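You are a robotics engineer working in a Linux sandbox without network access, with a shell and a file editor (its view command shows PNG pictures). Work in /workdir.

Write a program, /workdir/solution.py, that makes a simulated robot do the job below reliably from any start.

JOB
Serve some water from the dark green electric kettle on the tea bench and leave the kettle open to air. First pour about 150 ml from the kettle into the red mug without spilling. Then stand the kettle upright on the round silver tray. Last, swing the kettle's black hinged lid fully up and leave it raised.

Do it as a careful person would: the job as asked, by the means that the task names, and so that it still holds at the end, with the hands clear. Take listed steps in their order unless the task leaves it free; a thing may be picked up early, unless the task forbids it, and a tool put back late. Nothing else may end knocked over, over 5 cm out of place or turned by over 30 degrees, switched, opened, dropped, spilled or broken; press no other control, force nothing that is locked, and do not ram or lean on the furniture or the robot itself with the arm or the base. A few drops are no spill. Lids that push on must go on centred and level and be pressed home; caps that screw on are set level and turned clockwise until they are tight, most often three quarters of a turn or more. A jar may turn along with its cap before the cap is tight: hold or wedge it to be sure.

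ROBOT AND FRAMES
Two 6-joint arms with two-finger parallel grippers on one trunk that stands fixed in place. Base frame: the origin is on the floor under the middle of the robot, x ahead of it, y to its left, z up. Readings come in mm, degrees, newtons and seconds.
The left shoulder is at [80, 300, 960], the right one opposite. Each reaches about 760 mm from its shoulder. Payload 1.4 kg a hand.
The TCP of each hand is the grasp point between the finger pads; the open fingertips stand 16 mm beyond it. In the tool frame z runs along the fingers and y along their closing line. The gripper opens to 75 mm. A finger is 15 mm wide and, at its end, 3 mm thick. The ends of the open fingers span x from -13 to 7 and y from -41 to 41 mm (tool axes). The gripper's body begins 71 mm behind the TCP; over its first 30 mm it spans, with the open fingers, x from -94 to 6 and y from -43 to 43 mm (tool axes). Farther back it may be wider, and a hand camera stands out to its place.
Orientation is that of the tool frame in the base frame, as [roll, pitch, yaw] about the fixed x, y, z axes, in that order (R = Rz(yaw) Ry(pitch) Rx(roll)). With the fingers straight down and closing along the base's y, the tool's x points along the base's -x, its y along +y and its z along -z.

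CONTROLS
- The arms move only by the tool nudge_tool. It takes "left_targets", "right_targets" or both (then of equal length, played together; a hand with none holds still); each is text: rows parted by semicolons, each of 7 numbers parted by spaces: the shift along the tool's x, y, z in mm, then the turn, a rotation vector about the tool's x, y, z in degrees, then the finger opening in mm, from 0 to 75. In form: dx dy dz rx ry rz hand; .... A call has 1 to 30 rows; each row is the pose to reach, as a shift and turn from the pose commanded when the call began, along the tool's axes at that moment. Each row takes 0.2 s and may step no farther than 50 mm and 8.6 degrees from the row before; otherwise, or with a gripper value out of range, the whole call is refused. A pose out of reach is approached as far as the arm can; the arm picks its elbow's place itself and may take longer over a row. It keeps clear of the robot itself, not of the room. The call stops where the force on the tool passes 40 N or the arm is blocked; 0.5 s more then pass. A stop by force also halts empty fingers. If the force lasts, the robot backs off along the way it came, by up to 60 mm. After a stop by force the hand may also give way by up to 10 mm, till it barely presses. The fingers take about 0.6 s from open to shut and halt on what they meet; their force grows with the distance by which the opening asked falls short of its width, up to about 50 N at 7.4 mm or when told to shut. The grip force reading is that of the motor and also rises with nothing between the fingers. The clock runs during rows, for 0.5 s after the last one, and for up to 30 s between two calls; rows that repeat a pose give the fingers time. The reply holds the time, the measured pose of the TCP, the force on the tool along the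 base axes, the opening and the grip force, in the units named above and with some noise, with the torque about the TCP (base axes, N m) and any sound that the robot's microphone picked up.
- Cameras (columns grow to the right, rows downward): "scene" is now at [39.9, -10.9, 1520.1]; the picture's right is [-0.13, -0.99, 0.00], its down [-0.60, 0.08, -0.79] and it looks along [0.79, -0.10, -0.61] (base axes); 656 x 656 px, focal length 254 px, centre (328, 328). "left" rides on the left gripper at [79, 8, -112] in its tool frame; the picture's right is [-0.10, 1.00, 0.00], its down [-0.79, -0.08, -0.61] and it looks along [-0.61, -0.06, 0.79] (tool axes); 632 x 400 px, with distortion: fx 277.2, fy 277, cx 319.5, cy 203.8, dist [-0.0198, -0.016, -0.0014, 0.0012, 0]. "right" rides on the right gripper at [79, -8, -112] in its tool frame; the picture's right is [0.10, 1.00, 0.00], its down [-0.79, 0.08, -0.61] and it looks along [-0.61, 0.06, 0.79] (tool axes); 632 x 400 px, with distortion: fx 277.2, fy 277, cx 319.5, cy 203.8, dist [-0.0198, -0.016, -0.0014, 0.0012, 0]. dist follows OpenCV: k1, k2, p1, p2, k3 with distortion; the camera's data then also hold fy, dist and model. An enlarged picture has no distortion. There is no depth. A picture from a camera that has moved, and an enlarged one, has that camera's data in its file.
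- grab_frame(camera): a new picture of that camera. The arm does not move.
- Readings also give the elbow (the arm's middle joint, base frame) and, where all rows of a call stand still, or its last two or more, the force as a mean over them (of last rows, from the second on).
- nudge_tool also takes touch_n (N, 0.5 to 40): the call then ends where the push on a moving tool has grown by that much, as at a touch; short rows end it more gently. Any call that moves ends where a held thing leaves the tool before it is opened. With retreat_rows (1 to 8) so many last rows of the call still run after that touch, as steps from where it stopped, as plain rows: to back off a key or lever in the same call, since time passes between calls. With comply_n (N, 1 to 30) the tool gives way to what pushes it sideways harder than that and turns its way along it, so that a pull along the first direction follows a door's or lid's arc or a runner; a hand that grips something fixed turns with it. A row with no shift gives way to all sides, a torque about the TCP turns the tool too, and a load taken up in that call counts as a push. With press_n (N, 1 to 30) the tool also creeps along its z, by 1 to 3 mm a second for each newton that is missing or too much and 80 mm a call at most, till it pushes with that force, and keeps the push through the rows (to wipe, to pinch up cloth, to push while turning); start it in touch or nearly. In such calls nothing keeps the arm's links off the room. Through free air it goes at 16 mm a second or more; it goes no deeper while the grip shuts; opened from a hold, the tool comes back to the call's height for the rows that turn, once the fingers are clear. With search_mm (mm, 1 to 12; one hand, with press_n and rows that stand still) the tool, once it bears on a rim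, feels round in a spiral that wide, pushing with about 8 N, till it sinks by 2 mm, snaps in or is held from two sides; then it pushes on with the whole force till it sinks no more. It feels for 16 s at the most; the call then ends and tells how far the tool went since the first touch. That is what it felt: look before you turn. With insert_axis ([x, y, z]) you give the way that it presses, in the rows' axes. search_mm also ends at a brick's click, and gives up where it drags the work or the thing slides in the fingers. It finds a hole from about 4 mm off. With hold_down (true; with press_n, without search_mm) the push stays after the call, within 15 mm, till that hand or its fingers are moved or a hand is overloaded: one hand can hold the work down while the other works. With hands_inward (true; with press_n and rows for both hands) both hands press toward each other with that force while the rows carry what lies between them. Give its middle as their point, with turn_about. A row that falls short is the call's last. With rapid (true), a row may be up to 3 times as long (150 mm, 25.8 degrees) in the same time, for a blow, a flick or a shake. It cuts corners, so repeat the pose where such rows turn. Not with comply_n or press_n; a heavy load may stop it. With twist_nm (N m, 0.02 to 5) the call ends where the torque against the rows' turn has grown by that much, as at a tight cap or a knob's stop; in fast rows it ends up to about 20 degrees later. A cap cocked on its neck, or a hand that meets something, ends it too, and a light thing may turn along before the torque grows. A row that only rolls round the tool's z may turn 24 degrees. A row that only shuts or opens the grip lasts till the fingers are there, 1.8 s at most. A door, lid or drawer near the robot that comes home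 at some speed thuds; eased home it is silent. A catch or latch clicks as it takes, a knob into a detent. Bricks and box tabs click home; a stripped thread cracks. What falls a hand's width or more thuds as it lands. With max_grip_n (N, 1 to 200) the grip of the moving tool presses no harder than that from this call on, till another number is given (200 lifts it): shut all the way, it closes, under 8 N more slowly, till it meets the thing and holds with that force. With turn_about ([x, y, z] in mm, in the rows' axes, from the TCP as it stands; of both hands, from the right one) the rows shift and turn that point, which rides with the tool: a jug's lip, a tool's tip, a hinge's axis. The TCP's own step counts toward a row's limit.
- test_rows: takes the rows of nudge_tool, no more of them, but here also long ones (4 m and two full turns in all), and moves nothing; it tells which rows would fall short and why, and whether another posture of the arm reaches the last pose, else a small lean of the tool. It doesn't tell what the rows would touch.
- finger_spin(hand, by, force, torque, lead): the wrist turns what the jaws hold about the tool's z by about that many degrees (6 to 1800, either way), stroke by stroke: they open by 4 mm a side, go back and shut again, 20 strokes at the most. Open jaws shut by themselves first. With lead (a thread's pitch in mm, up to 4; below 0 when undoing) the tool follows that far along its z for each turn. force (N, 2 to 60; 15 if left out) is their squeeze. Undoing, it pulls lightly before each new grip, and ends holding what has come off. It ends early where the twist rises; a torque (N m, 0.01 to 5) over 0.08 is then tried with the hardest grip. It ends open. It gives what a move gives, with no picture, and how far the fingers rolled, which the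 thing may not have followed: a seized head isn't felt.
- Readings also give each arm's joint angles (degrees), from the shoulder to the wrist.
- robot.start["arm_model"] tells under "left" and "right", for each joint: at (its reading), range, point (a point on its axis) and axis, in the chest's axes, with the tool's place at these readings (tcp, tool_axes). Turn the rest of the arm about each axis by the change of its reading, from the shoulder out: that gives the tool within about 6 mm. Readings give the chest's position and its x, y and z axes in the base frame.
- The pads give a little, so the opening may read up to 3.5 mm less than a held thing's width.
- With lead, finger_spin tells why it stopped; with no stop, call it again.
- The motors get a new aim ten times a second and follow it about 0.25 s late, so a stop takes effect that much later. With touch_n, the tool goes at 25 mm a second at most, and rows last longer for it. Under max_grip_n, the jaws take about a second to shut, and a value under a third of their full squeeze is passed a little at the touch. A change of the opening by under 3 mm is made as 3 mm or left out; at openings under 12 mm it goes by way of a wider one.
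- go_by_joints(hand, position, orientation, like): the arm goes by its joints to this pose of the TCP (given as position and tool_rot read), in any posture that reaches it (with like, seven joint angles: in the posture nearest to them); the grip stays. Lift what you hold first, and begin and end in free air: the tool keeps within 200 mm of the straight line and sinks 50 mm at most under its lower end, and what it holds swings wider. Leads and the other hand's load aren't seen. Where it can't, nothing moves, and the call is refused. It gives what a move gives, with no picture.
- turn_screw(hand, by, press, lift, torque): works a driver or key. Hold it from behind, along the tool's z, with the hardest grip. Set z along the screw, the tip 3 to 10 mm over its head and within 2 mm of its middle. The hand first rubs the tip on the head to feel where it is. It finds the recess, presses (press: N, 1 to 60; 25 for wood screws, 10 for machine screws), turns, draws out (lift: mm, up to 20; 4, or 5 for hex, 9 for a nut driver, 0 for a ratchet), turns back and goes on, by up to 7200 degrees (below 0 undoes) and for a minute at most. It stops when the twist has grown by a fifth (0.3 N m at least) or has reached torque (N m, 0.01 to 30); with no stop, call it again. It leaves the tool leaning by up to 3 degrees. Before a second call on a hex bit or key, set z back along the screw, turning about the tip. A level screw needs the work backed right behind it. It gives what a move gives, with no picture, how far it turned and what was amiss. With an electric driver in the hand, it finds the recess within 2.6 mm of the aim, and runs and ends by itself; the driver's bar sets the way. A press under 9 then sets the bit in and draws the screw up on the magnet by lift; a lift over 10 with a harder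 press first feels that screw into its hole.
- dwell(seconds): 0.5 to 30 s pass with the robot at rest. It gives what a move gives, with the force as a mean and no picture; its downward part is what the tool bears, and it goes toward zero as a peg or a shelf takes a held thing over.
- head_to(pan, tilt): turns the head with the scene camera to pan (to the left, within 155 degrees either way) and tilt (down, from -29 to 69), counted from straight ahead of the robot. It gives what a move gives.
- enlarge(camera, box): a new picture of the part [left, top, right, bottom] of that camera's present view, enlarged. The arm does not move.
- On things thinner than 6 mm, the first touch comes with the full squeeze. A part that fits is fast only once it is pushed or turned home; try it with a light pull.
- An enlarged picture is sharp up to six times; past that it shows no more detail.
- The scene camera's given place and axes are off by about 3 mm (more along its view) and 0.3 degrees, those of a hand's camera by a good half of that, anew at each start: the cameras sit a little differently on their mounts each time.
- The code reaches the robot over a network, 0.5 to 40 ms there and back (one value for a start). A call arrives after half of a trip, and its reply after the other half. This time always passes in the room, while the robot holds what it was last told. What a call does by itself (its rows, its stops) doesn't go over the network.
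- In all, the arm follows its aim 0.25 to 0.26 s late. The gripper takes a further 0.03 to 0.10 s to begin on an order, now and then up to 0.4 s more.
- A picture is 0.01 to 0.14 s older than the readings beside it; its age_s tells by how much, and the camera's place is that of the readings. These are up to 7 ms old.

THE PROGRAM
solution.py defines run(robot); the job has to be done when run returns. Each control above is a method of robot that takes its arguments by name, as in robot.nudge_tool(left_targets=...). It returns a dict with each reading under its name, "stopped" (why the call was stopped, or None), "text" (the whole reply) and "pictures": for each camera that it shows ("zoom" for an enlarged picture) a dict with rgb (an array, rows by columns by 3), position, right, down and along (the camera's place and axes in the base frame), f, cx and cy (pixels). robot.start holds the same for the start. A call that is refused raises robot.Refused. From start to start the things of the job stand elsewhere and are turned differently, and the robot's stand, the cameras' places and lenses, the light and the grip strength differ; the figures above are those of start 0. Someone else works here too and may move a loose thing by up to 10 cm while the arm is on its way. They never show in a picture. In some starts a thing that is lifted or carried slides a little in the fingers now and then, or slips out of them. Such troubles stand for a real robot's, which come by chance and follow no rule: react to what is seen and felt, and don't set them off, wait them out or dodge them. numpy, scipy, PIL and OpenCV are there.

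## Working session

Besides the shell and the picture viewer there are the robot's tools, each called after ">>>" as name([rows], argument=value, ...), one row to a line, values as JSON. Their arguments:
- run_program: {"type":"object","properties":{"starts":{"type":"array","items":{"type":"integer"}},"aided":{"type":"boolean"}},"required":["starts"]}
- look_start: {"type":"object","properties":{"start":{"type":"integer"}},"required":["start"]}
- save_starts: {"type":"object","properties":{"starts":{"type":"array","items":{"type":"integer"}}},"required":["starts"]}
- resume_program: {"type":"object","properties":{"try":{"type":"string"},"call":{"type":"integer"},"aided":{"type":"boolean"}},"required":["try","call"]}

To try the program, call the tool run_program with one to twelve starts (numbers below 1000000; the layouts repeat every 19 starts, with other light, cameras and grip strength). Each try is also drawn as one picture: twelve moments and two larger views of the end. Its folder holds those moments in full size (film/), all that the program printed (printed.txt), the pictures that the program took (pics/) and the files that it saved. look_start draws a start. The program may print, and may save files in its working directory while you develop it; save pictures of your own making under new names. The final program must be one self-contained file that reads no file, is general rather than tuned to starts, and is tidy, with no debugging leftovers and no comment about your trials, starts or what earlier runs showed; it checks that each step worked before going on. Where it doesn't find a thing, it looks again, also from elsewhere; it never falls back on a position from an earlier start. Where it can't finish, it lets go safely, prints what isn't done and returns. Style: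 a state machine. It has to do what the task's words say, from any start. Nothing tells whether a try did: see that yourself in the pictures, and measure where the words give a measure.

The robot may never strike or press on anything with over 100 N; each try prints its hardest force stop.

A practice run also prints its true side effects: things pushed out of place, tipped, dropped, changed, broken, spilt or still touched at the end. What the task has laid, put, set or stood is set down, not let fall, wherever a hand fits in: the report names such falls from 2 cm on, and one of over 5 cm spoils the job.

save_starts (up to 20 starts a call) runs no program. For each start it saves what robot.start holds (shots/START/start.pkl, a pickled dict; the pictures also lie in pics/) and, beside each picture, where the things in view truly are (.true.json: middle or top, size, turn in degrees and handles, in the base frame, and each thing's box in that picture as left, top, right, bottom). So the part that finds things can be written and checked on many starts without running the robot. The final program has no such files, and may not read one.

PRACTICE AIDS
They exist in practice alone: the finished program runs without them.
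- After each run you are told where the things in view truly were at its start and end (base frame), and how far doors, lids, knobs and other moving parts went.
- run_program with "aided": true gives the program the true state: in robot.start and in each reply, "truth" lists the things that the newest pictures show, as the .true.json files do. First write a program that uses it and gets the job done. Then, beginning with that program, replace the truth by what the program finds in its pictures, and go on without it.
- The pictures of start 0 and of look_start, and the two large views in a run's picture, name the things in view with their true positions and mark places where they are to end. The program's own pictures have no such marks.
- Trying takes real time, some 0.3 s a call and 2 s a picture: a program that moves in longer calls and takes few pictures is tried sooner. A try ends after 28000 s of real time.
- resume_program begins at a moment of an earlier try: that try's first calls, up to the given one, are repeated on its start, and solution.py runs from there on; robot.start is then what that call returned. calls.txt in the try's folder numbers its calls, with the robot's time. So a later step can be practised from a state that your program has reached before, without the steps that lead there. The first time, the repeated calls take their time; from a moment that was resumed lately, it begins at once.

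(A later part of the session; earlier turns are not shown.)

```bash
cd /workdir; python3 -c "
import json,pickle
for i in range(19):
    t=json.load(open(f'shots/{i}/pics/000_scene.true.json'))['things']
    s=pickle.load(open(f'shots/{i}/start.pkl','rb'))
    print('---',i,s['pictures']['scene']['position'],s['pictures']['scene']['f'],s['head pan, tilt'],s['chest position'],s['left_position'],s['right_position'])
    for x in t:
        if 'drawer' in x['name']: continue
        print('   ',{k:v for k,v in x.items() if k not in('box','moves','tilt')})
"
python3 -c "
from PIL import Image
import pickle
ims=[Image.fromarray(pickle.load(open(f'/workdir/shots/{i}/start.pkl','rb'))['pictures']['scene']['rgb']).crop((130,240,530,460)).resize((600,330),Image.LANCZOS) for i in range(19)]
for k in range(2):
    W=Image.new('RGB',(1800,330*4))
    for j,im in enumerate(ims[k*10:k*10+10]): W.paste(im,((j%3)*600,(j//3)*330))
    W.save(f'/workdir/pics/m{k}.png')
"
```

```text
--- 0 [  39.9  -10.9 1520.1] 253.9 [-7.3, 37.5] [0.0, 0.1, 960.1] [308.2, 300.7, 885.0] [306.1, -301.3, 884.1]
    {'name': 'kettle', 'centre': [564.0, 151.0, 1018.0], 'size': [219.0, 156.0, 196.0], 'yaw': -174.0, 'foot_top_z': [920.0, 1116.0], 'handles': [[471.0, 142.0, 1033.0]]}
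    {'name': 'mug', 'centre': [613.0, -351.0, 969.0], 'size': [117.0, 78.0, 98.0], 'yaw': 30.0, 'foot_top_z': [920.0, 1018.0], 'handles': [[657.0, -325.0, 976.0]]}
    {'name': 'serving tray', 'top': [531.0, -153.0, 922.0], 'size': [140.0, 140.0], 'yaw': 94.0}
    {'name': 'kettle lid', 'centre': [592.0, 153.0, 1119.0], 'handles': [[608.0, 155.0, 1142.0]], 'axis': [0.1, -1.0, 0.0], 'pivot': [534.0, 148.0, 1119.0], 'now': -0.0, 'shut_open': [0.0, 82.0]}
    {'name': 'kettle switch', 'centre': [531.0, 245.0, 942.0], 'handles': [[528.0, 249.0, 946.0]], 'axis': [-0.82, -0.58, 0.0], 'pivot': [553.0, 213.0, 942.0], 'now': -0.0, 'shut_open': [0.0, 14.0]}
    {'name': 'serving tray', 'centre': [531.0, -153.0, 930.0], 'size': [230.0, 230.0, 20.0], 'yaw': 94.0, 'foot_top_z': [920.0, 940.0]}
--- 1 [  38.3   -6.2 1515.3] 307.8 [-4.2, 40.7] [0.0, -0.1, 960.2] [304.7, 299.5, 1033.1] [236.7, -462.8, 1034.6]
    {'name': 'kettle', 'centre': [550.0, 149.0, 1018.0], 'size': [219.0, 156.0, 196.0], 'yaw': -90.0, 'foot_top_z': [920.0, 1116.0], 'handles': [[550.0, 55.0, 1033.0]]}
    {'name': 'mug', 'centre': [531.0, -308.0, 969.0], 'size': [117.0, 78.0, 98.0], 'yaw': 104.0, 'foot_top_z': [920.0, 1018.0], 'handles': [[519.0, -258.0, 976.0]]}
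    {'name': 'serving tray', 'top': [550.0, -60.0, 922.0], 'size': [140.0, 140.0], 'yaw': 0.0}
    {'name': 'kettle lid', 'centre': [551.0, 177.0, 1119.0], 'handles': [[550.0, 193.0, 1142.0]], 'axis': [1.0, 0.0, 0.0], 'pivot': [550.0, 118.0, 1119.0], 'now': -0.0, 'shut_open': [0.0, 82.0]}
    {'name': 'kettle switch', 'centre': [453.0, 125.0, 942.0], 'handles': [[449.0, 122.0, 946.0]], 'axis': [0.5, -0.87, 0.0], 'pivot': [487.0, 144.0, 942.0], 'now': -0.0, 'shut_open': [0.0, 14.0]}
    {'name': 'saucer', 'centre': [670.0, 280.0, 928.0], 'size': [112.0, 97.0, 16.0], 'yaw': -115.0, 'foot_top_z': [920.0, 936.0]}
    {'name': 'tea glass', 'centre': [660.0, -380.0, 966.0], 'size': [62.0, 62.0, 92.0], 'yaw': 150.0, 'foot_top_z': [920.0, 1012.0]}
    {'name': 'serving tray', 'centre': [550.0, -60.0, 930.0], 'size': [230.0, 230.0, 20.0], 'yaw': 0.0, 'foot_top_z': [920.0, 940.0]}
--- 2 [  38.3    7.7 1515.4] 256.1 [5.3, 40.6] [0.2, -0.1, 960.0] [306.9, 299.7, 884.6] [305.3, -300.6, 884.2]
    {'name': 'kettle', 'centre': [568.0, 227.0, 1018.0], 'size': [219.0, 156.0, 196.0], 'yaw': -88.0, 'foot_top_z': [920.0, 1116.0], 'handles': [[570.0, 133.0, 1033.0]]}
    {'name': 'mug', 'centre': [620.0, -337.0, 969.0], 'size': [117.0, 78.0, 98.0], 'yaw': -106.0, 'foot_top_z': [920.0, 1018.0], 'handles': [[606.0, -386.0, 976.0]]}
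    {'name': 'serving tray', 'top': [572.0, -102.0, 922.0], 'size': [140.0, 140.0], 'yaw': 88.0}
    {'name': 'kettle lid', 'centre': [568.0, 255.0, 1119.0], 'handles': [[567.0, 271.0, 1142.0]], 'axis': [1.0, 0.03, 0.0], 'pivot': [569.0, 197.0, 1119.0], 'now': -0.0, 'shut_open': [0.0, 82.0]}
    {'name': 'kettle switch', 'centre': [472.0, 200.0, 942.0], 'handles': [[468.0, 197.0, 946.0]], 'axis': [0.52, -0.85, 0.0], 'pivot': [505.0, 220.0, 942.0], 'now': -0.0, 'shut_open': [0.0, 14.0]}
    {'name': 'serving tray', 'centre': [572.0, -102.0, 930.0], 'size': [230.0, 230.0, 20.0], 'yaw': 88.0, 'foot_top_z': [920.0, 940.0]}
--- 3 [ 4.2600e+01 -7.0000e-01  1.5256e+03] 265.0 [-0.4, 33.9] [-0.2, 0.1, 960.1] [308.4, 301.0, 885.4] [307.2, -302.7, 884.5]
    {'name': 'kettle', 'centre': [595.0, 215.0, 1018.0], 'size': [219.0, 156.0, 196.0], 'yaw': -179.0, 'foot_top_z': [920.0, 1116.0], 'handles': [[501.0, 213.0, 1033.0]]}
    {'name': 'mug', 'centre': [638.0, -206.0, 969.0], 'size': [117.0, 78.0, 98.0], 'yaw': -165.0, 'foot_top_z': [920.0, 1018.0], 'handles': [[588.0, -219.0, 976.0]]}
    {'name': 'serving tray', 'top': [611.0, -8.0, 922.0], 'size': [140.0, 140.0], 'yaw': 88.0}
    {'name': 'kettle lid', 'centre': [623.0, 214.0, 1119.0], 'handles': [[639.0, 215.0, 1142.0]], 'axis': [0.01, -1.0, 0.0], 'pivot': [565.0, 214.0, 1119.0], 'now': -0.0, 'shut_open': [0.0, 82.0]}
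    {'name': 'kettle switch', 'centre': [569.0, 311.0, 942.0], 'handles': [[567.0, 315.0, 946.0]], 'axis': [-0.86, -0.51, 0.0], 'pivot': [589.0, 277.0, 942.0], 'now': -0.0, 'shut_open': [0.0, 14.0]}
    {'name': 'serving tray', 'centre': [611.0, -8.0, 930.0], 'size': [230.0, 230.0, 20.0], 'yaw': 88.0, 'foot_top_z': [920.0, 940.0]}
--- 4 [2.9400e+01 1.0000e-01 1.4999e+03] 304.9 [0.1, 51.6] [-0.2, -0.0, 959.9] [315.8, 299.8, 1033.4] [236.4, -462.1, 1034.4]
    {'name': 'kettle', 'centre': [502.0, 183.0, 1018.0], 'size': [219.0, 156.0, 196.0], 'yaw': 91.0, 'foot_top_z': [920.0, 1116.0], 'handles': [[500.0, 277.0, 1033.0]]}
    {'name': 'mug', 'centre': [565.0, -303.0, 969.0], 'size': [117.0, 78.0, 98.0], 'yaw': -91.0, 'foot_top_z': [920.0, 1018.0], 'handles': [[564.0, -354.0, 976.0]]}
    {'name': 'serving tray', 'top': [550.0, -60.0, 922.0], 'size': [140.0, 140.0], 'yaw': 0.0}
    {'name': 'kettle lid', 'centre': [501.0, 155.0, 1119.0], 'handles': [[502.0, 139.0, 1142.0]], 'axis': [-1.0, -0.01, 0.0], 'pivot': [501.0, 213.0, 1119.0], 'now': -0.0, 'shut_open': [0.0, 82.0]}
    {'name': 'saucer', 'centre': [670.0, 280.0, 928.0], 'size': [112.0, 97.0, 16.0], 'yaw': -115.0, 'foot_top_z': [920.0, 936.0]}
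    {'name': 'tea glass', 'centre': [660.0, -380.0, 966.0], 'size': [62.0, 62.0, 92.0], 'yaw': 150.0, 'foot_top_z': [920.0, 1012.0]}
    {'name': 'serving tray', 'centre': [550.0, -60.0, 930.0], 'size': [230.0, 230.0, 20.0], 'yaw': 0.0, 'foot_top_z': [920.0, 940.0]}
--- 5 [  35.4    3.  1509.4] 314.5 [2.1, 44.8] [0.1, 0.0, 960.1] [305.0, 300.1, 1033.0] [236.5, -463.4, 1034.5]
    {'name': 'kettle', 'centre': [457.0, 227.0, 1018.0], 'size': [219.0, 156.0, 196.0], 'yaw': -163.0, 'foot_top_z': [920.0, 1116.0], 'handles': [[367.0, 200.0, 1033.0]]}
    {'name': 'mug', 'centre': [526.0, -318.0, 969.0], 'size': [117.0, 78.0, 98.0], 'yaw': 71.0, 'foot_top_z': [920.0, 1018.0], 'handles': [[543.0, -270.0, 976.0]]}
    {'name': 'serving tray', 'top': [494.0, -93.0, 922.0], 'size': [140.0, 140.0], 'yaw': 14.0}
    {'name': 'kettle lid', 'centre': [484.0, 234.0, 1119.0], 'handles': [[499.0, 240.0, 1142.0]], 'axis': [0.29, -0.96, 0.0], 'pivot': [428.0, 218.0, 1119.0], 'now': -0.0, 'shut_open': [0.0, 82.0]}
    {'name': 'kettle switch', 'centre': [406.0, 312.0, 942.0], 'handles': [[402.0, 316.0, 946.0]], 'axis': [-0.69, -0.73, 0.0], 'pivot': [434.0, 286.0, 942.0], 'now': -0.0, 'shut_open': [0.0, 14.0]}
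    {'name': 'saucer', 'centre': [670.0, 230.0, 928.0], 'size': [112.0, 97.0, 16.0], 'yaw': -115.0, 'foot_top_z': [920.0, 936.0]}
    {'name': 'tea glass', 'centre': [660.0, -430.0, 966.0], 'size': [62.0, 62.0, 92.0], 'yaw': 150.0, 'foot_top_z': [920.0, 1012.0]}
    {'name': 'serving tray', 'centre': [494.0, -93.0, 930.0], 'size': [230.0, 230.0, 20.0], 'yaw': 14.0, 'foot_top_z': [920.0, 940.0]}
--- 6 [  36.5    2.2 1511.3] 305.3 [1.5, 43.4] [0.1, 0.0, 959.9] [306.1, 300.1, 1033.6] [237.3, -463.0, 1034.7]
    {'name': 'kettle', 'centre': [500.0, 199.0, 1018.0], 'size': [219.0, 156.0, 196.0], 'yaw': -90.0, 'foot_top_z': [920.0, 1116.0], 'handles': [[500.0, 105.0, 1033.0]]}
    {'name': 'mug', 'centre': [473.0, -250.0, 969.0], 'size': [117.0, 78.0, 98.0], 'yaw': 158.0, 'foot_top_z': [920.0, 1018.0], 'handles': [[425.0, -231.0, 976.0]]}
    {'name': 'serving tray', 'top': [500.0, -10.0, 922.0], 'size': [140.0, 140.0], 'yaw': 0.0}
    {'name': 'kettle lid', 'centre': [501.0, 227.0, 1119.0], 'handles': [[500.0, 243.0, 1142.0]], 'axis': [1.0, 0.0, 0.0], 'pivot': [500.0, 168.0, 1119.0], 'now': -0.0, 'shut_open': [0.0, 82.0]}
    {'name': 'kettle switch', 'centre': [403.0, 175.0, 942.0], 'handles': [[399.0, 172.0, 946.0]], 'axis': [0.5, -0.87, 0.0], 'pivot': [437.0, 194.0, 942.0], 'now': -0.0, 'shut_open': [0.0, 14.0]}
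    {'name': 'saucer', 'centre': [620.0, 330.0, 928.0], 'size': [112.0, 97.0, 16.0], 'yaw': -115.0, 'foot_top_z': [920.0, 936.0]}
    {'name': 'serving tray', 'centre': [500.0, -10.0, 930.0], 'size': [230.0, 230.0, 20.0], 'yaw': 0.0, 'foot_top_z': [920.0, 940.0]}
    {'name': 'tea glass', 'centre': [610.0, -330.0, 966.0], 'size': [62.0, 62.0, 92.0], 'yaw': 150.0, 'foot_top_z': [920.0, 1012.0]}
    {'name': 'coffee cup', 'centre': [731.0, 280.0, 948.0], 'size': [80.0, 62.0, 56.0], 'yaw': -180.0, 'foot_top_z': [920.0, 976.0]}
    {'name': 'coffee pot', 'centre': [693.0, 438.0, 972.0], 'size': [74.0, 177.0, 105.0], 'yaw': -65.0, 'foot_top_z': [920.0, 1025.0]}
--- 7 [  34.1    6.1 1507.3] 301.6 [4.4, 46.2] [-0.0, -0.0, 960.1] [378.2, 408.5, 884.9] [306.7, -299.1, 884.5]
    {'name': 'kettle', 'centre': [525.0, 274.0, 1018.0], 'size': [219.0, 156.0, 196.0], 'yaw': -178.0, 'foot_top_z': [920.0, 1116.0], 'handles': [[431.0, 271.0, 1033.0]]}
    {'name': 'mug', 'centre': [599.0, -282.0, 969.0], 'size': [117.0, 78.0, 98.0], 'yaw': 17.0, 'foot_top_z': [920.0, 1018.0], 'handles': [[648.0, -267.0, 976.0]]}
    {'name': 'serving tray', 'top': [650.0, -60.0, 922.0], 'size': [140.0, 140.0], 'yaw': 0.0}
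    {'name': 'kettle lid', 'centre': [553.0, 274.0, 1119.0], 'handles': [[569.0, 275.0, 1142.0]], 'axis': [0.03, -1.0, 0.0], 'pivot': [495.0, 273.0, 1119.0], 'now': -0.0, 'shut_open': [0.0, 82.0]}
    {'name': 'kettle switch', 'centre': [497.0, 370.0, 942.0], 'handles': [[495.0, 374.0, 946.0]], 'axis': [-0.85, -0.53, 0.0], 'pivot': [518.0, 336.0, 942.0], 'now': -0.0, 'shut_open': [0.0, 14.0]}
    {'name': 'saucer', 'centre': [770.0, 280.0, 928.0], 'size': [112.0, 97.0, 16.0], 'yaw': -115.0, 'foot_top_z': [920.0, 936.0]}
    {'name': 'serving tray', 'centre': [650.0, -60.0, 930.0], 'size': [230.0, 230.0, 20.0], 'yaw': 0.0, 'foot_top_z': [920.0, 940.0]}
--- 8 [  25.2    5.8 1494.7] 327.8 [4.6, 55.7] [0.1, 0.1, 960.0] [292.2, 376.7, 1033.2] [237.0, -462.8, 1034.6]
    {'name': 'kettle', 'centre': [438.0, 260.0, 1018.0], 'size': [219.0, 156.0, 196.0], 'yaw': 166.0, 'foot_top_z': [920.0, 1116.0], 'handles': [[348.0, 283.0, 1033.0]]}
    {'name': 'mug', 'centre': [485.0, -309.0, 969.0], 'size': [117.0, 78.0, 98.0], 'yaw': -87.0, 'foot_top_z': [920.0, 1018.0], 'handles': [[488.0, -360.0, 976.0]]}
    {'name': 'serving tray', 'top': [488.0, -102.0, 922.0], 'size': [140.0, 140.0], 'yaw': -85.0}
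    {'name': 'kettle lid', 'centre': [466.0, 253.0, 1119.0], 'handles': [[482.0, 250.0, 1142.0]], 'axis': [-0.24, -0.97, 0.0], 'pivot': [409.0, 268.0, 1119.0], 'now': -0.0, 'shut_open': [0.0, 82.0]}
    {'name': 'kettle switch', 'centre': [438.0, 360.0, 942.0], 'handles': [[437.0, 365.0, 946.0]], 'axis': [-0.96, -0.28, 0.0], 'pivot': [449.0, 322.0, 942.0], 'now': -0.0, 'shut_open': [0.0, 14.0]}
    {'name': 'saucer', 'centre': [670.0, 330.0, 928.0], 'size': [112.0, 97.0, 16.0], 'yaw': -115.0, 'foot_top_z': [920.0, 936.0]}
--- 9 [  33.5   13.2 1507.8] 261.0 [9.5, 45.9] [-0.0, -0.0, 959.9] [292.7, 376.8, 1033.2] [236.7, -462.8, 1034.5]
    {'name': 'kettle', 'centre': [443.0, 250.0, 1018.0], 'size': [219.0, 156.0, 196.0], 'yaw': 92.0, 'foot_top_z': [920.0, 1116.0], 'handles': [[440.0, 344.0, 1033.0]]}
    {'name': 'mug', 'centre': [485.0, -245.0, 969.0], 'size': [117.0, 78.0, 98.0], 'yaw': 179.0, 'foot_top_z': [920.0, 1018.0], 'handles': [[434.0, -243.0, 976.0]]}
    {'name': 'serving tray', 'top': [438.0, -21.0, 922.0], 'size': [140.0, 140.0], 'yaw': 100.0}
    {'name': 'kettle lid', 'centre': [443.0, 222.0, 1119.0], 'handles': [[444.0, 206.0, 1142.0]], 'axis': [-1.0, -0.03, 0.0], 'pivot': [442.0, 280.0, 1119.0], 'now': -0.0, 'shut_open': [0.0, 82.0]}
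    {'name': 'kettle switch', 'centre': [539.0, 277.0, 942.0], 'handles': [[543.0, 280.0, 946.0]], 'axis': [-0.53, 0.85, 0.0], 'pivot': [505.0, 257.0, 942.0], 'now': -0.0, 'shut_open': [0.0, 14.0]}
    {'name': 'saucer', 'centre': [670.0, 280.0, 928.0], 'size': [112.0, 97.0, 16.0], 'yaw': -115.0, 'foot_top_z': [920.0, 936.0]}
    {'name': 'serving tray', 'centre': [438.0, -21.0, 930.0], 'size': [230.0, 230.0, 20.0], 'yaw': 100.0, 'foot_top_z': [920.0, 940.0]}
    {'name': 'tea glass', 'centre': [660.0, -380.0, 966.0], 'size': [62.0, 62.0, 92.0], 'yaw': 150.0, 'foot_top_z': [920.0, 1012.0]}
--- 10 [  28.7   -9.9 1499.8] 265.3 [-7.5, 51.7] [-0.0, 0.1, 959.9] [302.4, 300.1, 888.5] [306.7, -302.2, 884.4]
    {'name': 'kettle', 'centre': [502.0, 139.0, 1018.0], 'size': [219.0, 156.0, 196.0], 'yaw': -174.0, 'foot_top_z': [920.0, 1116.0], 'handles': [[409.0, 130.0, 1033.0]]}
    {'name': 'mug', 'centre': [530.0, -331.0, 969.0], 'size': [117.0, 78.0, 98.0], 'yaw': 140.0, 'foot_top_z': [920.0, 1018.0], 'handles': [[491.0, -298.0, 976.0]]}
    {'name': 'serving tray', 'top': [600.0, -110.0, 922.0], 'size': [140.0, 140.0], 'yaw': 0.0}
    {'name': 'kettle lid', 'centre': [530.0, 141.0, 1119.0], 'handles': [[546.0, 143.0, 1142.0]], 'axis': [0.1, -1.0, 0.0], 'pivot': [472.0, 136.0, 1119.0], 'now': -0.0, 'shut_open': [0.0, 82.0]}
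    {'name': 'kettle switch', 'centre': [469.0, 233.0, 942.0], 'handles': [[466.0, 237.0, 946.0]], 'axis': [-0.82, -0.58, 0.0], 'pivot': [491.0, 201.0, 942.0], 'now': -0.0, 'shut_open': [0.0, 14.0]}
    {'name': 'serving tray', 'centre': [600.0, -110.0, 930.0], 'size': [230.0, 230.0, 20.0], 'yaw': 0.0, 'foot_top_z': [920.0, 940.0]}
    {'name': 'saucer', 'centre': [720.0, 230.0, 928.0], 'size': [112.0, 97.0, 16.0], 'yaw': -115.0, 'foot_top_z': [920.0, 936.0]}
    {'name': 'tea glass', 'centre': [710.0, -430.0, 966.0], 'size': [62.0, 62.0, 92.0], 'yaw': 150.0, 'foot_top_z': [920.0, 1012.0]}
--- 11 [  37.4  -14.  1515.2] 336.6 [-9.5, 40.7] [-0.2, -0.0, 959.8] [306.5, 300.4, 1033.4] [237.6, -464.0, 1035.1]
    {'name': 'kettle', 'centre': [550.0, 99.0, 1018.0], 'size': [219.0, 156.0, 196.0], 'yaw': -90.0, 'foot_top_z': [920.0, 1116.0], 'handles': [[550.0, 5.0, 1033.0]]}
    {'name': 'mug', 'centre': [529.0, -373.0, 969.0], 'size': [117.0, 78.0, 98.0], 'yaw': 49.0, 'foot_top_z': [920.0, 1018.0], 'handles': [[563.0, -334.0, 976.0]]}
    {'name': 'serving tray', 'top': [550.0, -110.0, 922.0], 'size': [140.0, 140.0], 'yaw': 0.0}
    {'name': 'kettle lid', 'centre': [551.0, 127.0, 1119.0], 'handles': [[550.0, 143.0, 1142.0]], 'axis': [1.0, 0.0, 0.0], 'pivot': [550.0, 68.0, 1119.0], 'now': -0.0, 'shut_open': [0.0, 82.0]}
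    {'name': 'kettle switch', 'centre': [453.0, 75.0, 942.0], 'handles': [[449.0, 72.0, 946.0]], 'axis': [0.5, -0.87, 0.0], 'pivot': [487.0, 94.0, 942.0], 'now': -0.0, 'shut_open': [0.0, 14.0]}
    {'name': 'saucer', 'centre': [670.0, 230.0, 928.0], 'size': [112.0, 97.0, 16.0], 'yaw': -115.0, 'foot_top_z': [920.0, 936.0]}
    {'name': 'tea glass', 'centre': [660.0, -430.0, 966.0], 'size': [62.0, 62.0, 92.0], 'yaw': 150.0, 'foot_top_z': [920.0, 1012.0]}
--- 12 [ 3.3000e+01 -1.0000e-01  1.5052e+03] 246.9 [-0.1, 47.8] [-0.2, 0.1, 959.9] [307.9, 300.5, 884.8] [308.0, -300.5, 883.9]
    {'name': 'kettle', 'centre': [568.0, 186.0, 1018.0], 'size': [219.0, 156.0, 196.0], 'yaw': 176.0, 'foot_top_z': [920.0, 1116.0], 'handles': [[474.0, 192.0, 1033.0]]}
    {'name': 'mug', 'centre': [605.0, -427.0, 969.0], 'size': [117.0, 78.0, 98.0], 'yaw': -124.0, 'foot_top_z': [920.0, 1018.0], 'handles': [[576.0, -470.0, 976.0]]}
    {'name': 'serving tray', 'top': [610.0, -148.0, 922.0], 'size': [140.0, 140.0], 'yaw': 178.0}
    {'name': 'kettle lid', 'centre': [596.0, 184.0, 1119.0], 'handles': [[612.0, 183.0, 1142.0]], 'axis': [-0.06, -1.0, 0.0], 'pivot': [538.0, 188.0, 1119.0], 'now': -0.0, 'shut_open': [0.0, 82.0]}
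    {'name': 'kettle switch', 'centre': [550.0, 284.0, 942.0], 'handles': [[548.0, 288.0, 946.0]], 'axis': [-0.9, -0.44, 0.0], 'pivot': [567.0, 249.0, 942.0], 'now': -0.0, 'shut_open': [0.0, 14.0]}
    {'name': 'serving tray', 'centre': [610.0, -148.0, 930.0], 'size': [230.0, 230.0, 20.0], 'yaw': 178.0, 'foot_top_z': [920.0, 940.0]}
--- 13 [  28.8   -8.8 1499.8] 273.4 [-6.7, 51.8] [0.2, -0.0, 959.9] [306.3, 300.9, 1032.9] [237.4, -463.6, 1034.7]
    {'name': 'kettle', 'centre': [550.0, 149.0, 1018.0], 'size': [219.0, 156.0, 196.0], 'yaw': -90.0, 'foot_top_z': [920.0, 1116.0], 'handles': [[550.0, 55.0, 1033.0]]}
    {'name': 'mug', 'centre': [499.0, -343.0, 969.0], 'size': [117.0, 78.0, 98.0], 'yaw': -150.0, 'foot_top_z': [920.0, 1018.0], 'handles': [[454.0, -369.0, 976.0]]}
    {'name': 'serving tray', 'top': [426.0, -117.0, 922.0], 'size': [140.0, 140.0], 'yaw': -1.0}
    {'name': 'kettle lid', 'centre': [551.0, 177.0, 1119.0], 'handles': [[550.0, 193.0, 1142.0]], 'axis': [1.0, 0.0, 0.0], 'pivot': [550.0, 118.0, 1119.0], 'now': -0.0, 'shut_open': [0.0, 82.0]}
    {'name': 'kettle switch', 'centre': [453.0, 125.0, 942.0], 'handles': [[449.0, 122.0, 946.0]], 'axis': [0.5, -0.87, 0.0], 'pivot': [487.0, 144.0, 942.0], 'now': -0.0, 'shut_open': [0.0, 14.0]}
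    {'name': 'saucer', 'centre': [670.0, 280.0, 928.0], 'size': [112.0, 97.0, 16.0], 'yaw': -115.0, 'foot_top_z': [920.0, 936.0]}
    {'name': 'serving tray', 'centre': [426.0, -117.0, 930.0], 'size': [230.0, 230.0, 20.0], 'yaw': -1.0, 'foot_top_z': [920.0, 940.0]}
    {'name': 'tea glass', 'centre': [660.0, -380.0, 966.0], 'size': [62.0, 62.0, 92.0], 'yaw': 150.0, 'foot_top_z': [920.0, 1012.0]}
--- 14 [  25.2   -4.6 1494.8] 337.3 [-3.7, 55.7] [-0.1, 0.1, 960.2] [289.9, 377.4, 1032.8] [236.2, -461.3, 1034.1]
    {'name': 'kettle', 'centre': [432.0, 187.0, 1018.0], 'size': [219.0, 156.0, 196.0], 'yaw': -95.0, 'foot_top_z': [920.0, 1116.0], 'handles': [[425.0, 93.0, 1033.0]]}
    {'name': 'mug', 'centre': [411.0, -333.0, 969.0], 'size': [117.0, 78.0, 98.0], 'yaw': -108.0, 'foot_top_z': [920.0, 1018.0], 'handles': [[395.0, -382.0, 976.0]]}
    {'name': 'serving tray', 'top': [422.0, -88.0, 922.0], 'size': [140.0, 140.0], 'yaw': 5.0}
    {'name': 'kettle lid', 'centre': [435.0, 215.0, 1119.0], 'handles': [[436.0, 231.0, 1142.0]], 'axis': [1.0, -0.08, 0.0], 'pivot': [430.0, 157.0, 1119.0], 'now': -0.0, 'shut_open': [0.0, 82.0]}
    {'name': 'kettle switch', 'centre': [334.0, 171.0, 942.0], 'handles': [[330.0, 168.0, 946.0]], 'axis': [0.43, -0.9, 0.0], 'pivot': [370.0, 187.0, 942.0], 'now': -0.0, 'shut_open': [0.0, 14.0]}
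    {'name': 'saucer', 'centre': [620.0, 280.0, 928.0], 'size': [112.0, 97.0, 16.0], 'yaw': -115.0, 'foot_top_z': [920.0, 936.0]}
    {'name': 'tea glass', 'centre': [610.0, -380.0, 966.0], 'size': [62.0, 62.0, 92.0], 'yaw': 150.0, 'foot_top_z': [920.0, 1012.0]}
    {'name': 'gas knob', 'centre': [637.0, 610.0, 962.0], 'handles': [[631.0, 610.0, 962.0]], 'axis': [1.0, 0.0, 0.0], 'pivot': [649.0, 610.0, 962.0], 'now': 0.0, 'shut_open': [0.0, 160.0]}
    {'name': 'serving tray', 'centre': [422.0, -88.0, 930.0], 'size': [230.0, 230.0, 20.0], 'yaw': 5.0, 'foot_top_z': [920.0, 940.0]}
    {'name': 'coffee pot', 'centre': [693.0, 388.0, 972.0], 'size': [74.0, 177.0, 105.0], 'yaw': -65.0, 'foot_top_z': [920.0, 1025.0]}
--- 15 [  25.2   -3.6 1494.6] 330.7 [-2.9, 55.8] [0.0, -0.1, 960.0] [305.7, 299.7, 1033.2] [236.5, -463.2, 1034.7]
    {'name': 'kettle', 'centre': [453.0, 153.0, 1018.0], 'size': [219.0, 156.0, 196.0], 'yaw': -178.0, 'foot_top_z': [920.0, 1116.0], 'handles': [[359.0, 149.0, 1033.0]]}
    {'name': 'mug', 'centre': [507.0, -266.0, 969.0], 'size': [117.0, 78.0, 98.0], 'yaw': 60.0, 'foot_top_z': [920.0, 1018.0], 'handles': [[533.0, -221.0, 976.0]]}
    {'name': 'serving tray', 'top': [550.0, -60.0, 922.0], 'size': [140.0, 140.0], 'yaw': 0.0}
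    {'name': 'kettle lid', 'centre': [481.0, 153.0, 1119.0], 'handles': [[497.0, 155.0, 1142.0]], 'axis': [0.04, -1.0, 0.0], 'pivot': [423.0, 151.0, 1119.0], 'now': -0.0, 'shut_open': [0.0, 82.0]}
    {'name': 'kettle switch', 'centre': [425.0, 248.0, 942.0], 'handles': [[422.0, 252.0, 946.0]], 'axis': [-0.85, -0.53, 0.0], 'pivot': [445.0, 215.0, 942.0], 'now': -0.0, 'shut_open': [0.0, 14.0]}
    {'name': 'saucer', 'centre': [670.0, 280.0, 928.0], 'size': [112.0, 97.0, 16.0], 'yaw': -115.0, 'foot_top_z': [920.0, 936.0]}
    {'name': 'tea glass', 'centre': [660.0, -380.0, 966.0], 'size': [62.0, 62.0, 92.0], 'yaw': 150.0, 'foot_top_z': [920.0, 1012.0]}
    {'name': 'serving tray', 'centre': [550.0, -60.0, 930.0], 'size': [230.0, 230.0, 20.0], 'yaw': 0.0, 'foot_top_z': [920.0, 940.0]}
--- 16 [  42.2   -4.7 1524.6] 288.3 [-3.0, 34.5] [-0.1, 0.0, 960.0] [306.5, 300.2, 1033.1] [236.3, -462.2, 1034.3]
    {'name': 'kettle', 'centre': [550.0, 149.0, 1018.0], 'size': [219.0, 156.0, 196.0], 'yaw': -90.0, 'foot_top_z': [920.0, 1116.0], 'handles': [[550.0, 55.0, 1033.0]]}
    {'name': 'mug', 'centre': [531.0, -296.0, 969.0], 'size': [117.0, 78.0, 98.0], 'yaw': 67.0, 'foot_top_z': [920.0, 1018.0], 'handles': [[551.0, -248.0, 976.0]]}
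    {'name': 'serving tray', 'top': [550.0, -60.0, 922.0], 'size': [140.0, 140.0], 'yaw': 0.0}
    {'name': 'kettle lid', 'centre': [551.0, 177.0, 1119.0], 'handles': [[550.0, 193.0, 1142.0]], 'axis': [1.0, 0.0, 0.0], 'pivot': [550.0, 118.0, 1119.0], 'now': -0.0, 'shut_open': [0.0, 82.0]}
    {'name': 'kettle switch', 'centre': [453.0, 125.0, 942.0], 'handles': [[449.0, 122.0, 946.0]], 'axis': [0.5, -0.87, 0.0], 'pivot': [487.0, 144.0, 942.0], 'now': -0.0, 'shut_open': [0.0, 14.0]}
    {'name': 'saucer', 'centre': [670.0, 280.0, 928.0], 'size': [112.0, 97.0, 16.0], 'yaw': -115.0, 'foot_top_z': [920.0, 936.0]}
    {'name': 'tea glass', 'centre': [660.0, -380.0, 966.0], 'size': [62.0, 62.0, 92.0], 'yaw': 150.0, 'foot_top_z': [920.0, 1012.0]}
--- 17 [  20.2    6.5 1489.5] 246.9 [5.6, 60.1] [0.0, 0.0, 959.8] [291.7, 377.7, 1033.3] [236.5, -462.1, 1034.2]
    {'name': 'kettle', 'centre': [407.0, 226.0, 1018.0], 'size': [219.0, 156.0, 196.0], 'yaw': 169.0, 'foot_top_z': [920.0, 1116.0], 'handles': [[315.0, 244.0, 1033.0]]}
    {'name': 'mug', 'centre': [473.0, -260.0, 969.0], 'size': [117.0, 78.0, 98.0], 'yaw': 104.0, 'foot_top_z': [920.0, 1018.0], 'handles': [[461.0, -210.0, 976.0]]}
    {'name': 'serving tray', 'top': [500.0, -60.0, 922.0], 'size': [140.0, 140.0], 'yaw': 0.0}
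    {'name': 'kettle lid', 'centre': [435.0, 220.0, 1119.0], 'handles': [[451.0, 217.0, 1142.0]], 'axis': [-0.2, -0.98, 0.0], 'pivot': [378.0, 232.0, 1119.0], 'now': -0.0, 'shut_open': [0.0, 82.0]}
    {'name': 'kettle switch', 'centre': [403.0, 326.0, 942.0], 'handles': [[401.0, 330.0, 946.0]], 'axis': [-0.95, -0.32, 0.0], 'pivot': [415.0, 288.0, 942.0], 'now': -0.0, 'shut_open': [0.0, 14.0]}
    {'name': 'saucer', 'centre': [620.0, 280.0, 928.0], 'size': [112.0, 97.0, 16.0], 'yaw': -115.0, 'foot_top_z': [920.0, 936.0]}
    {'name': 'tea glass', 'centre': [610.0, -380.0, 966.0], 'size': [62.0, 62.0, 92.0], 'yaw': 150.0, 'foot_top_z': [920.0, 1012.0]}
    {'name': 'gas knob', 'centre': [637.0, 610.0, 962.0], 'handles': [[631.0, 610.0, 962.0]], 'axis': [1.0, 0.0, 0.0], 'pivot': [649.0, 610.0, 962.0], 'now': 0.0, 'shut_open': [0.0, 160.0]}
    {'name': 'coffee pot', 'centre': [693.0, 388.0, 972.0], 'size': [74.0, 177.0, 105.0], 'yaw': -65.0, 'foot_top_z': [920.0, 1025.0]}
--- 18 [  38.     1.7 1514.3] 277.0 [1.1, 41.4] [0.2, -0.1, 959.9] [374.8, 407.7, 888.9] [306.1, -298.8, 884.3]
    {'name': 'kettle', 'centre': [539.0, 240.0, 1018.0], 'size': [219.0, 156.0, 196.0], 'yaw': 164.0, 'foot_top_z': [920.0, 1116.0], 'handles': [[449.0, 265.0, 1033.0]]}
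    {'name': 'mug', 'centre': [575.0, -323.0, 969.0], 'size': [117.0, 78.0, 98.0], 'yaw': -8.0, 'foot_top_z': [920.0, 1018.0], 'handles': [[626.0, -330.0, 976.0]]}
    {'name': 'serving tray', 'top': [597.0, -14.0, 922.0], 'size': [140.0, 140.0], 'yaw': 171.0}
    {'name': 'kettle lid', 'centre': [566.0, 231.0, 1119.0], 'handles': [[581.0, 228.0, 1142.0]], 'axis': [-0.27, -0.96, 0.0], 'pivot': [510.0, 248.0, 1119.0], 'now': -0.0, 'shut_open': [0.0, 82.0]}
    {'name': 'kettle switch', 'centre': [542.0, 339.0, 942.0], 'handles': [[540.0, 344.0, 946.0]], 'axis': [-0.97, -0.25, 0.0], 'pivot': [551.0, 301.0, 942.0], 'now': -0.0, 'shut_open': [0.0, 14.0]}
    {'name': 'serving tray', 'centre': [597.0, -14.0, 930.0], 'size': [230.0, 230.0, 20.0], 'yaw': 171.0, 'foot_top_z': [920.0, 940.0]}
    {'name': 'saucer', 'centre': [770.0, 280.0, 928.0], 'size': [112.0, 97.0, 16.0], 'yaw': -115.0, 'foot_top_z': [920.0, 936.0]}
```

View /workdir/pics/m0.png

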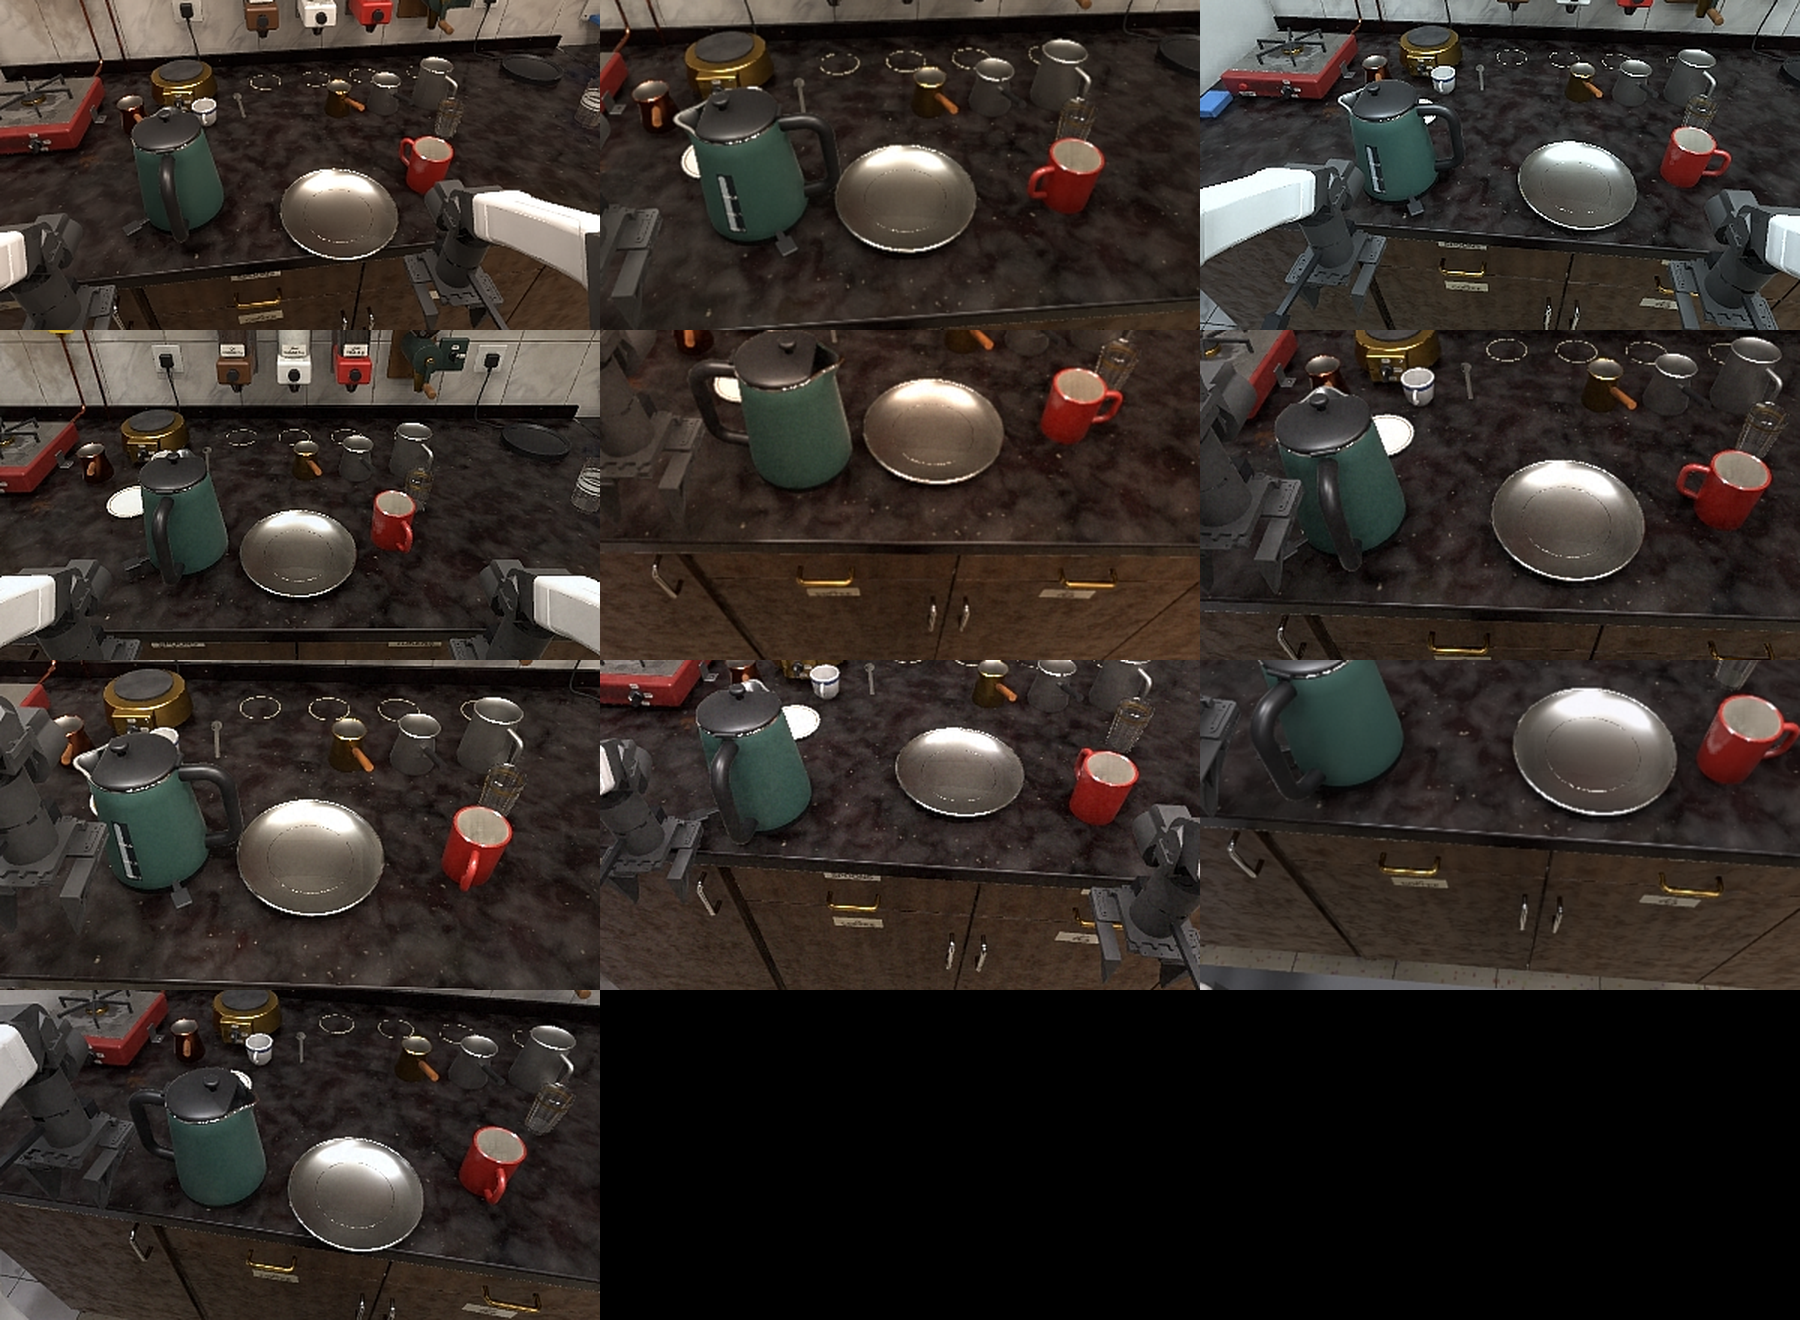

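View /workdir/pics/m1.png

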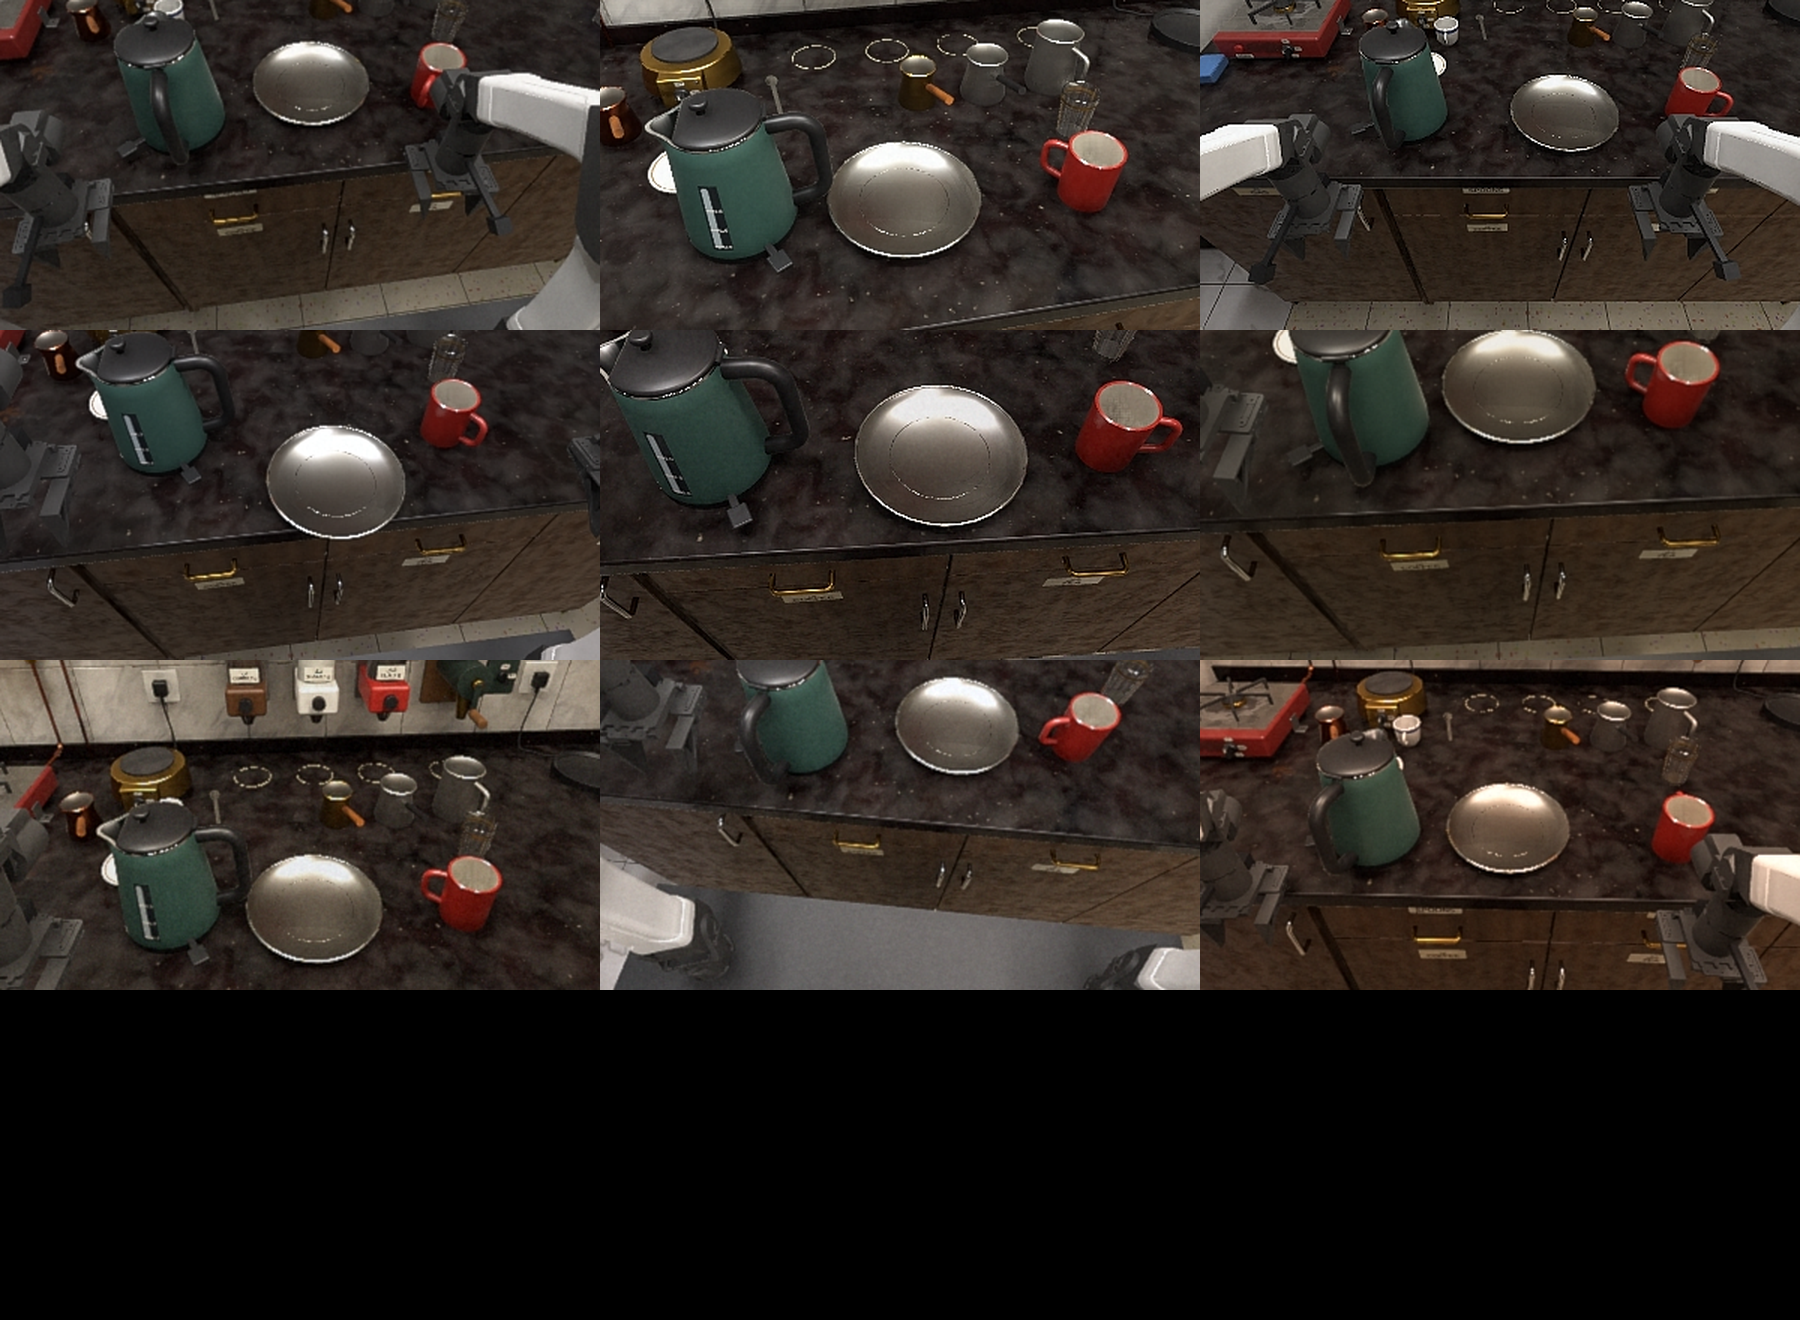

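```bash
cd /workdir; cat > solution.py <<'EOF'
import numpy as np, pickle
def run(robot):
    t = robot.start.get("truth")
    print(type(t), t)
    things = t["things"] if isinstance(t, dict) and "things" in t else t
    r = robot.grab_frame(camera="scene")
    print(r["text"]); print(r.keys())
    def box(n):
        for x in things:
            if x["name"] == n and "box" in x: return x["box"]
    for n in ("kettle", "kettle lid", "mug", "serving tray"):
        b = box(n)
        if b is None: continue
        cx, cy = (b[0]+b[2])/2, (b[1]+b[3])/2
        h = max(b[2]-b[0], b[3]-b[1])/2+10
        r = robot.enlarge(camera="scene", box=[int(cx-h), int(cy-h), int(cx+h), int(cy+h)])
        print(r["text"])
        p = r["pictures"]["zoom"]
        print({k: (v if k != "rgb" else v.shape) for k, v in p.items()})
    r = robot.dwell(seconds=1)
    print(r["text"])
    r = robot.test_rows(left_targets="0 0 -100 0 0 0 75; 0 0 -900 0 0 0 75")
    print(r)
    r = robot.nudge_tool(left_targets="0 0 -40 0 0 0 75; 0 0 -80 0 0 0 75")
    print({k: v for k, v in r.items() if k != "pictures"}, r["pictures"].keys())
EOF
```

```text
(no output)
```

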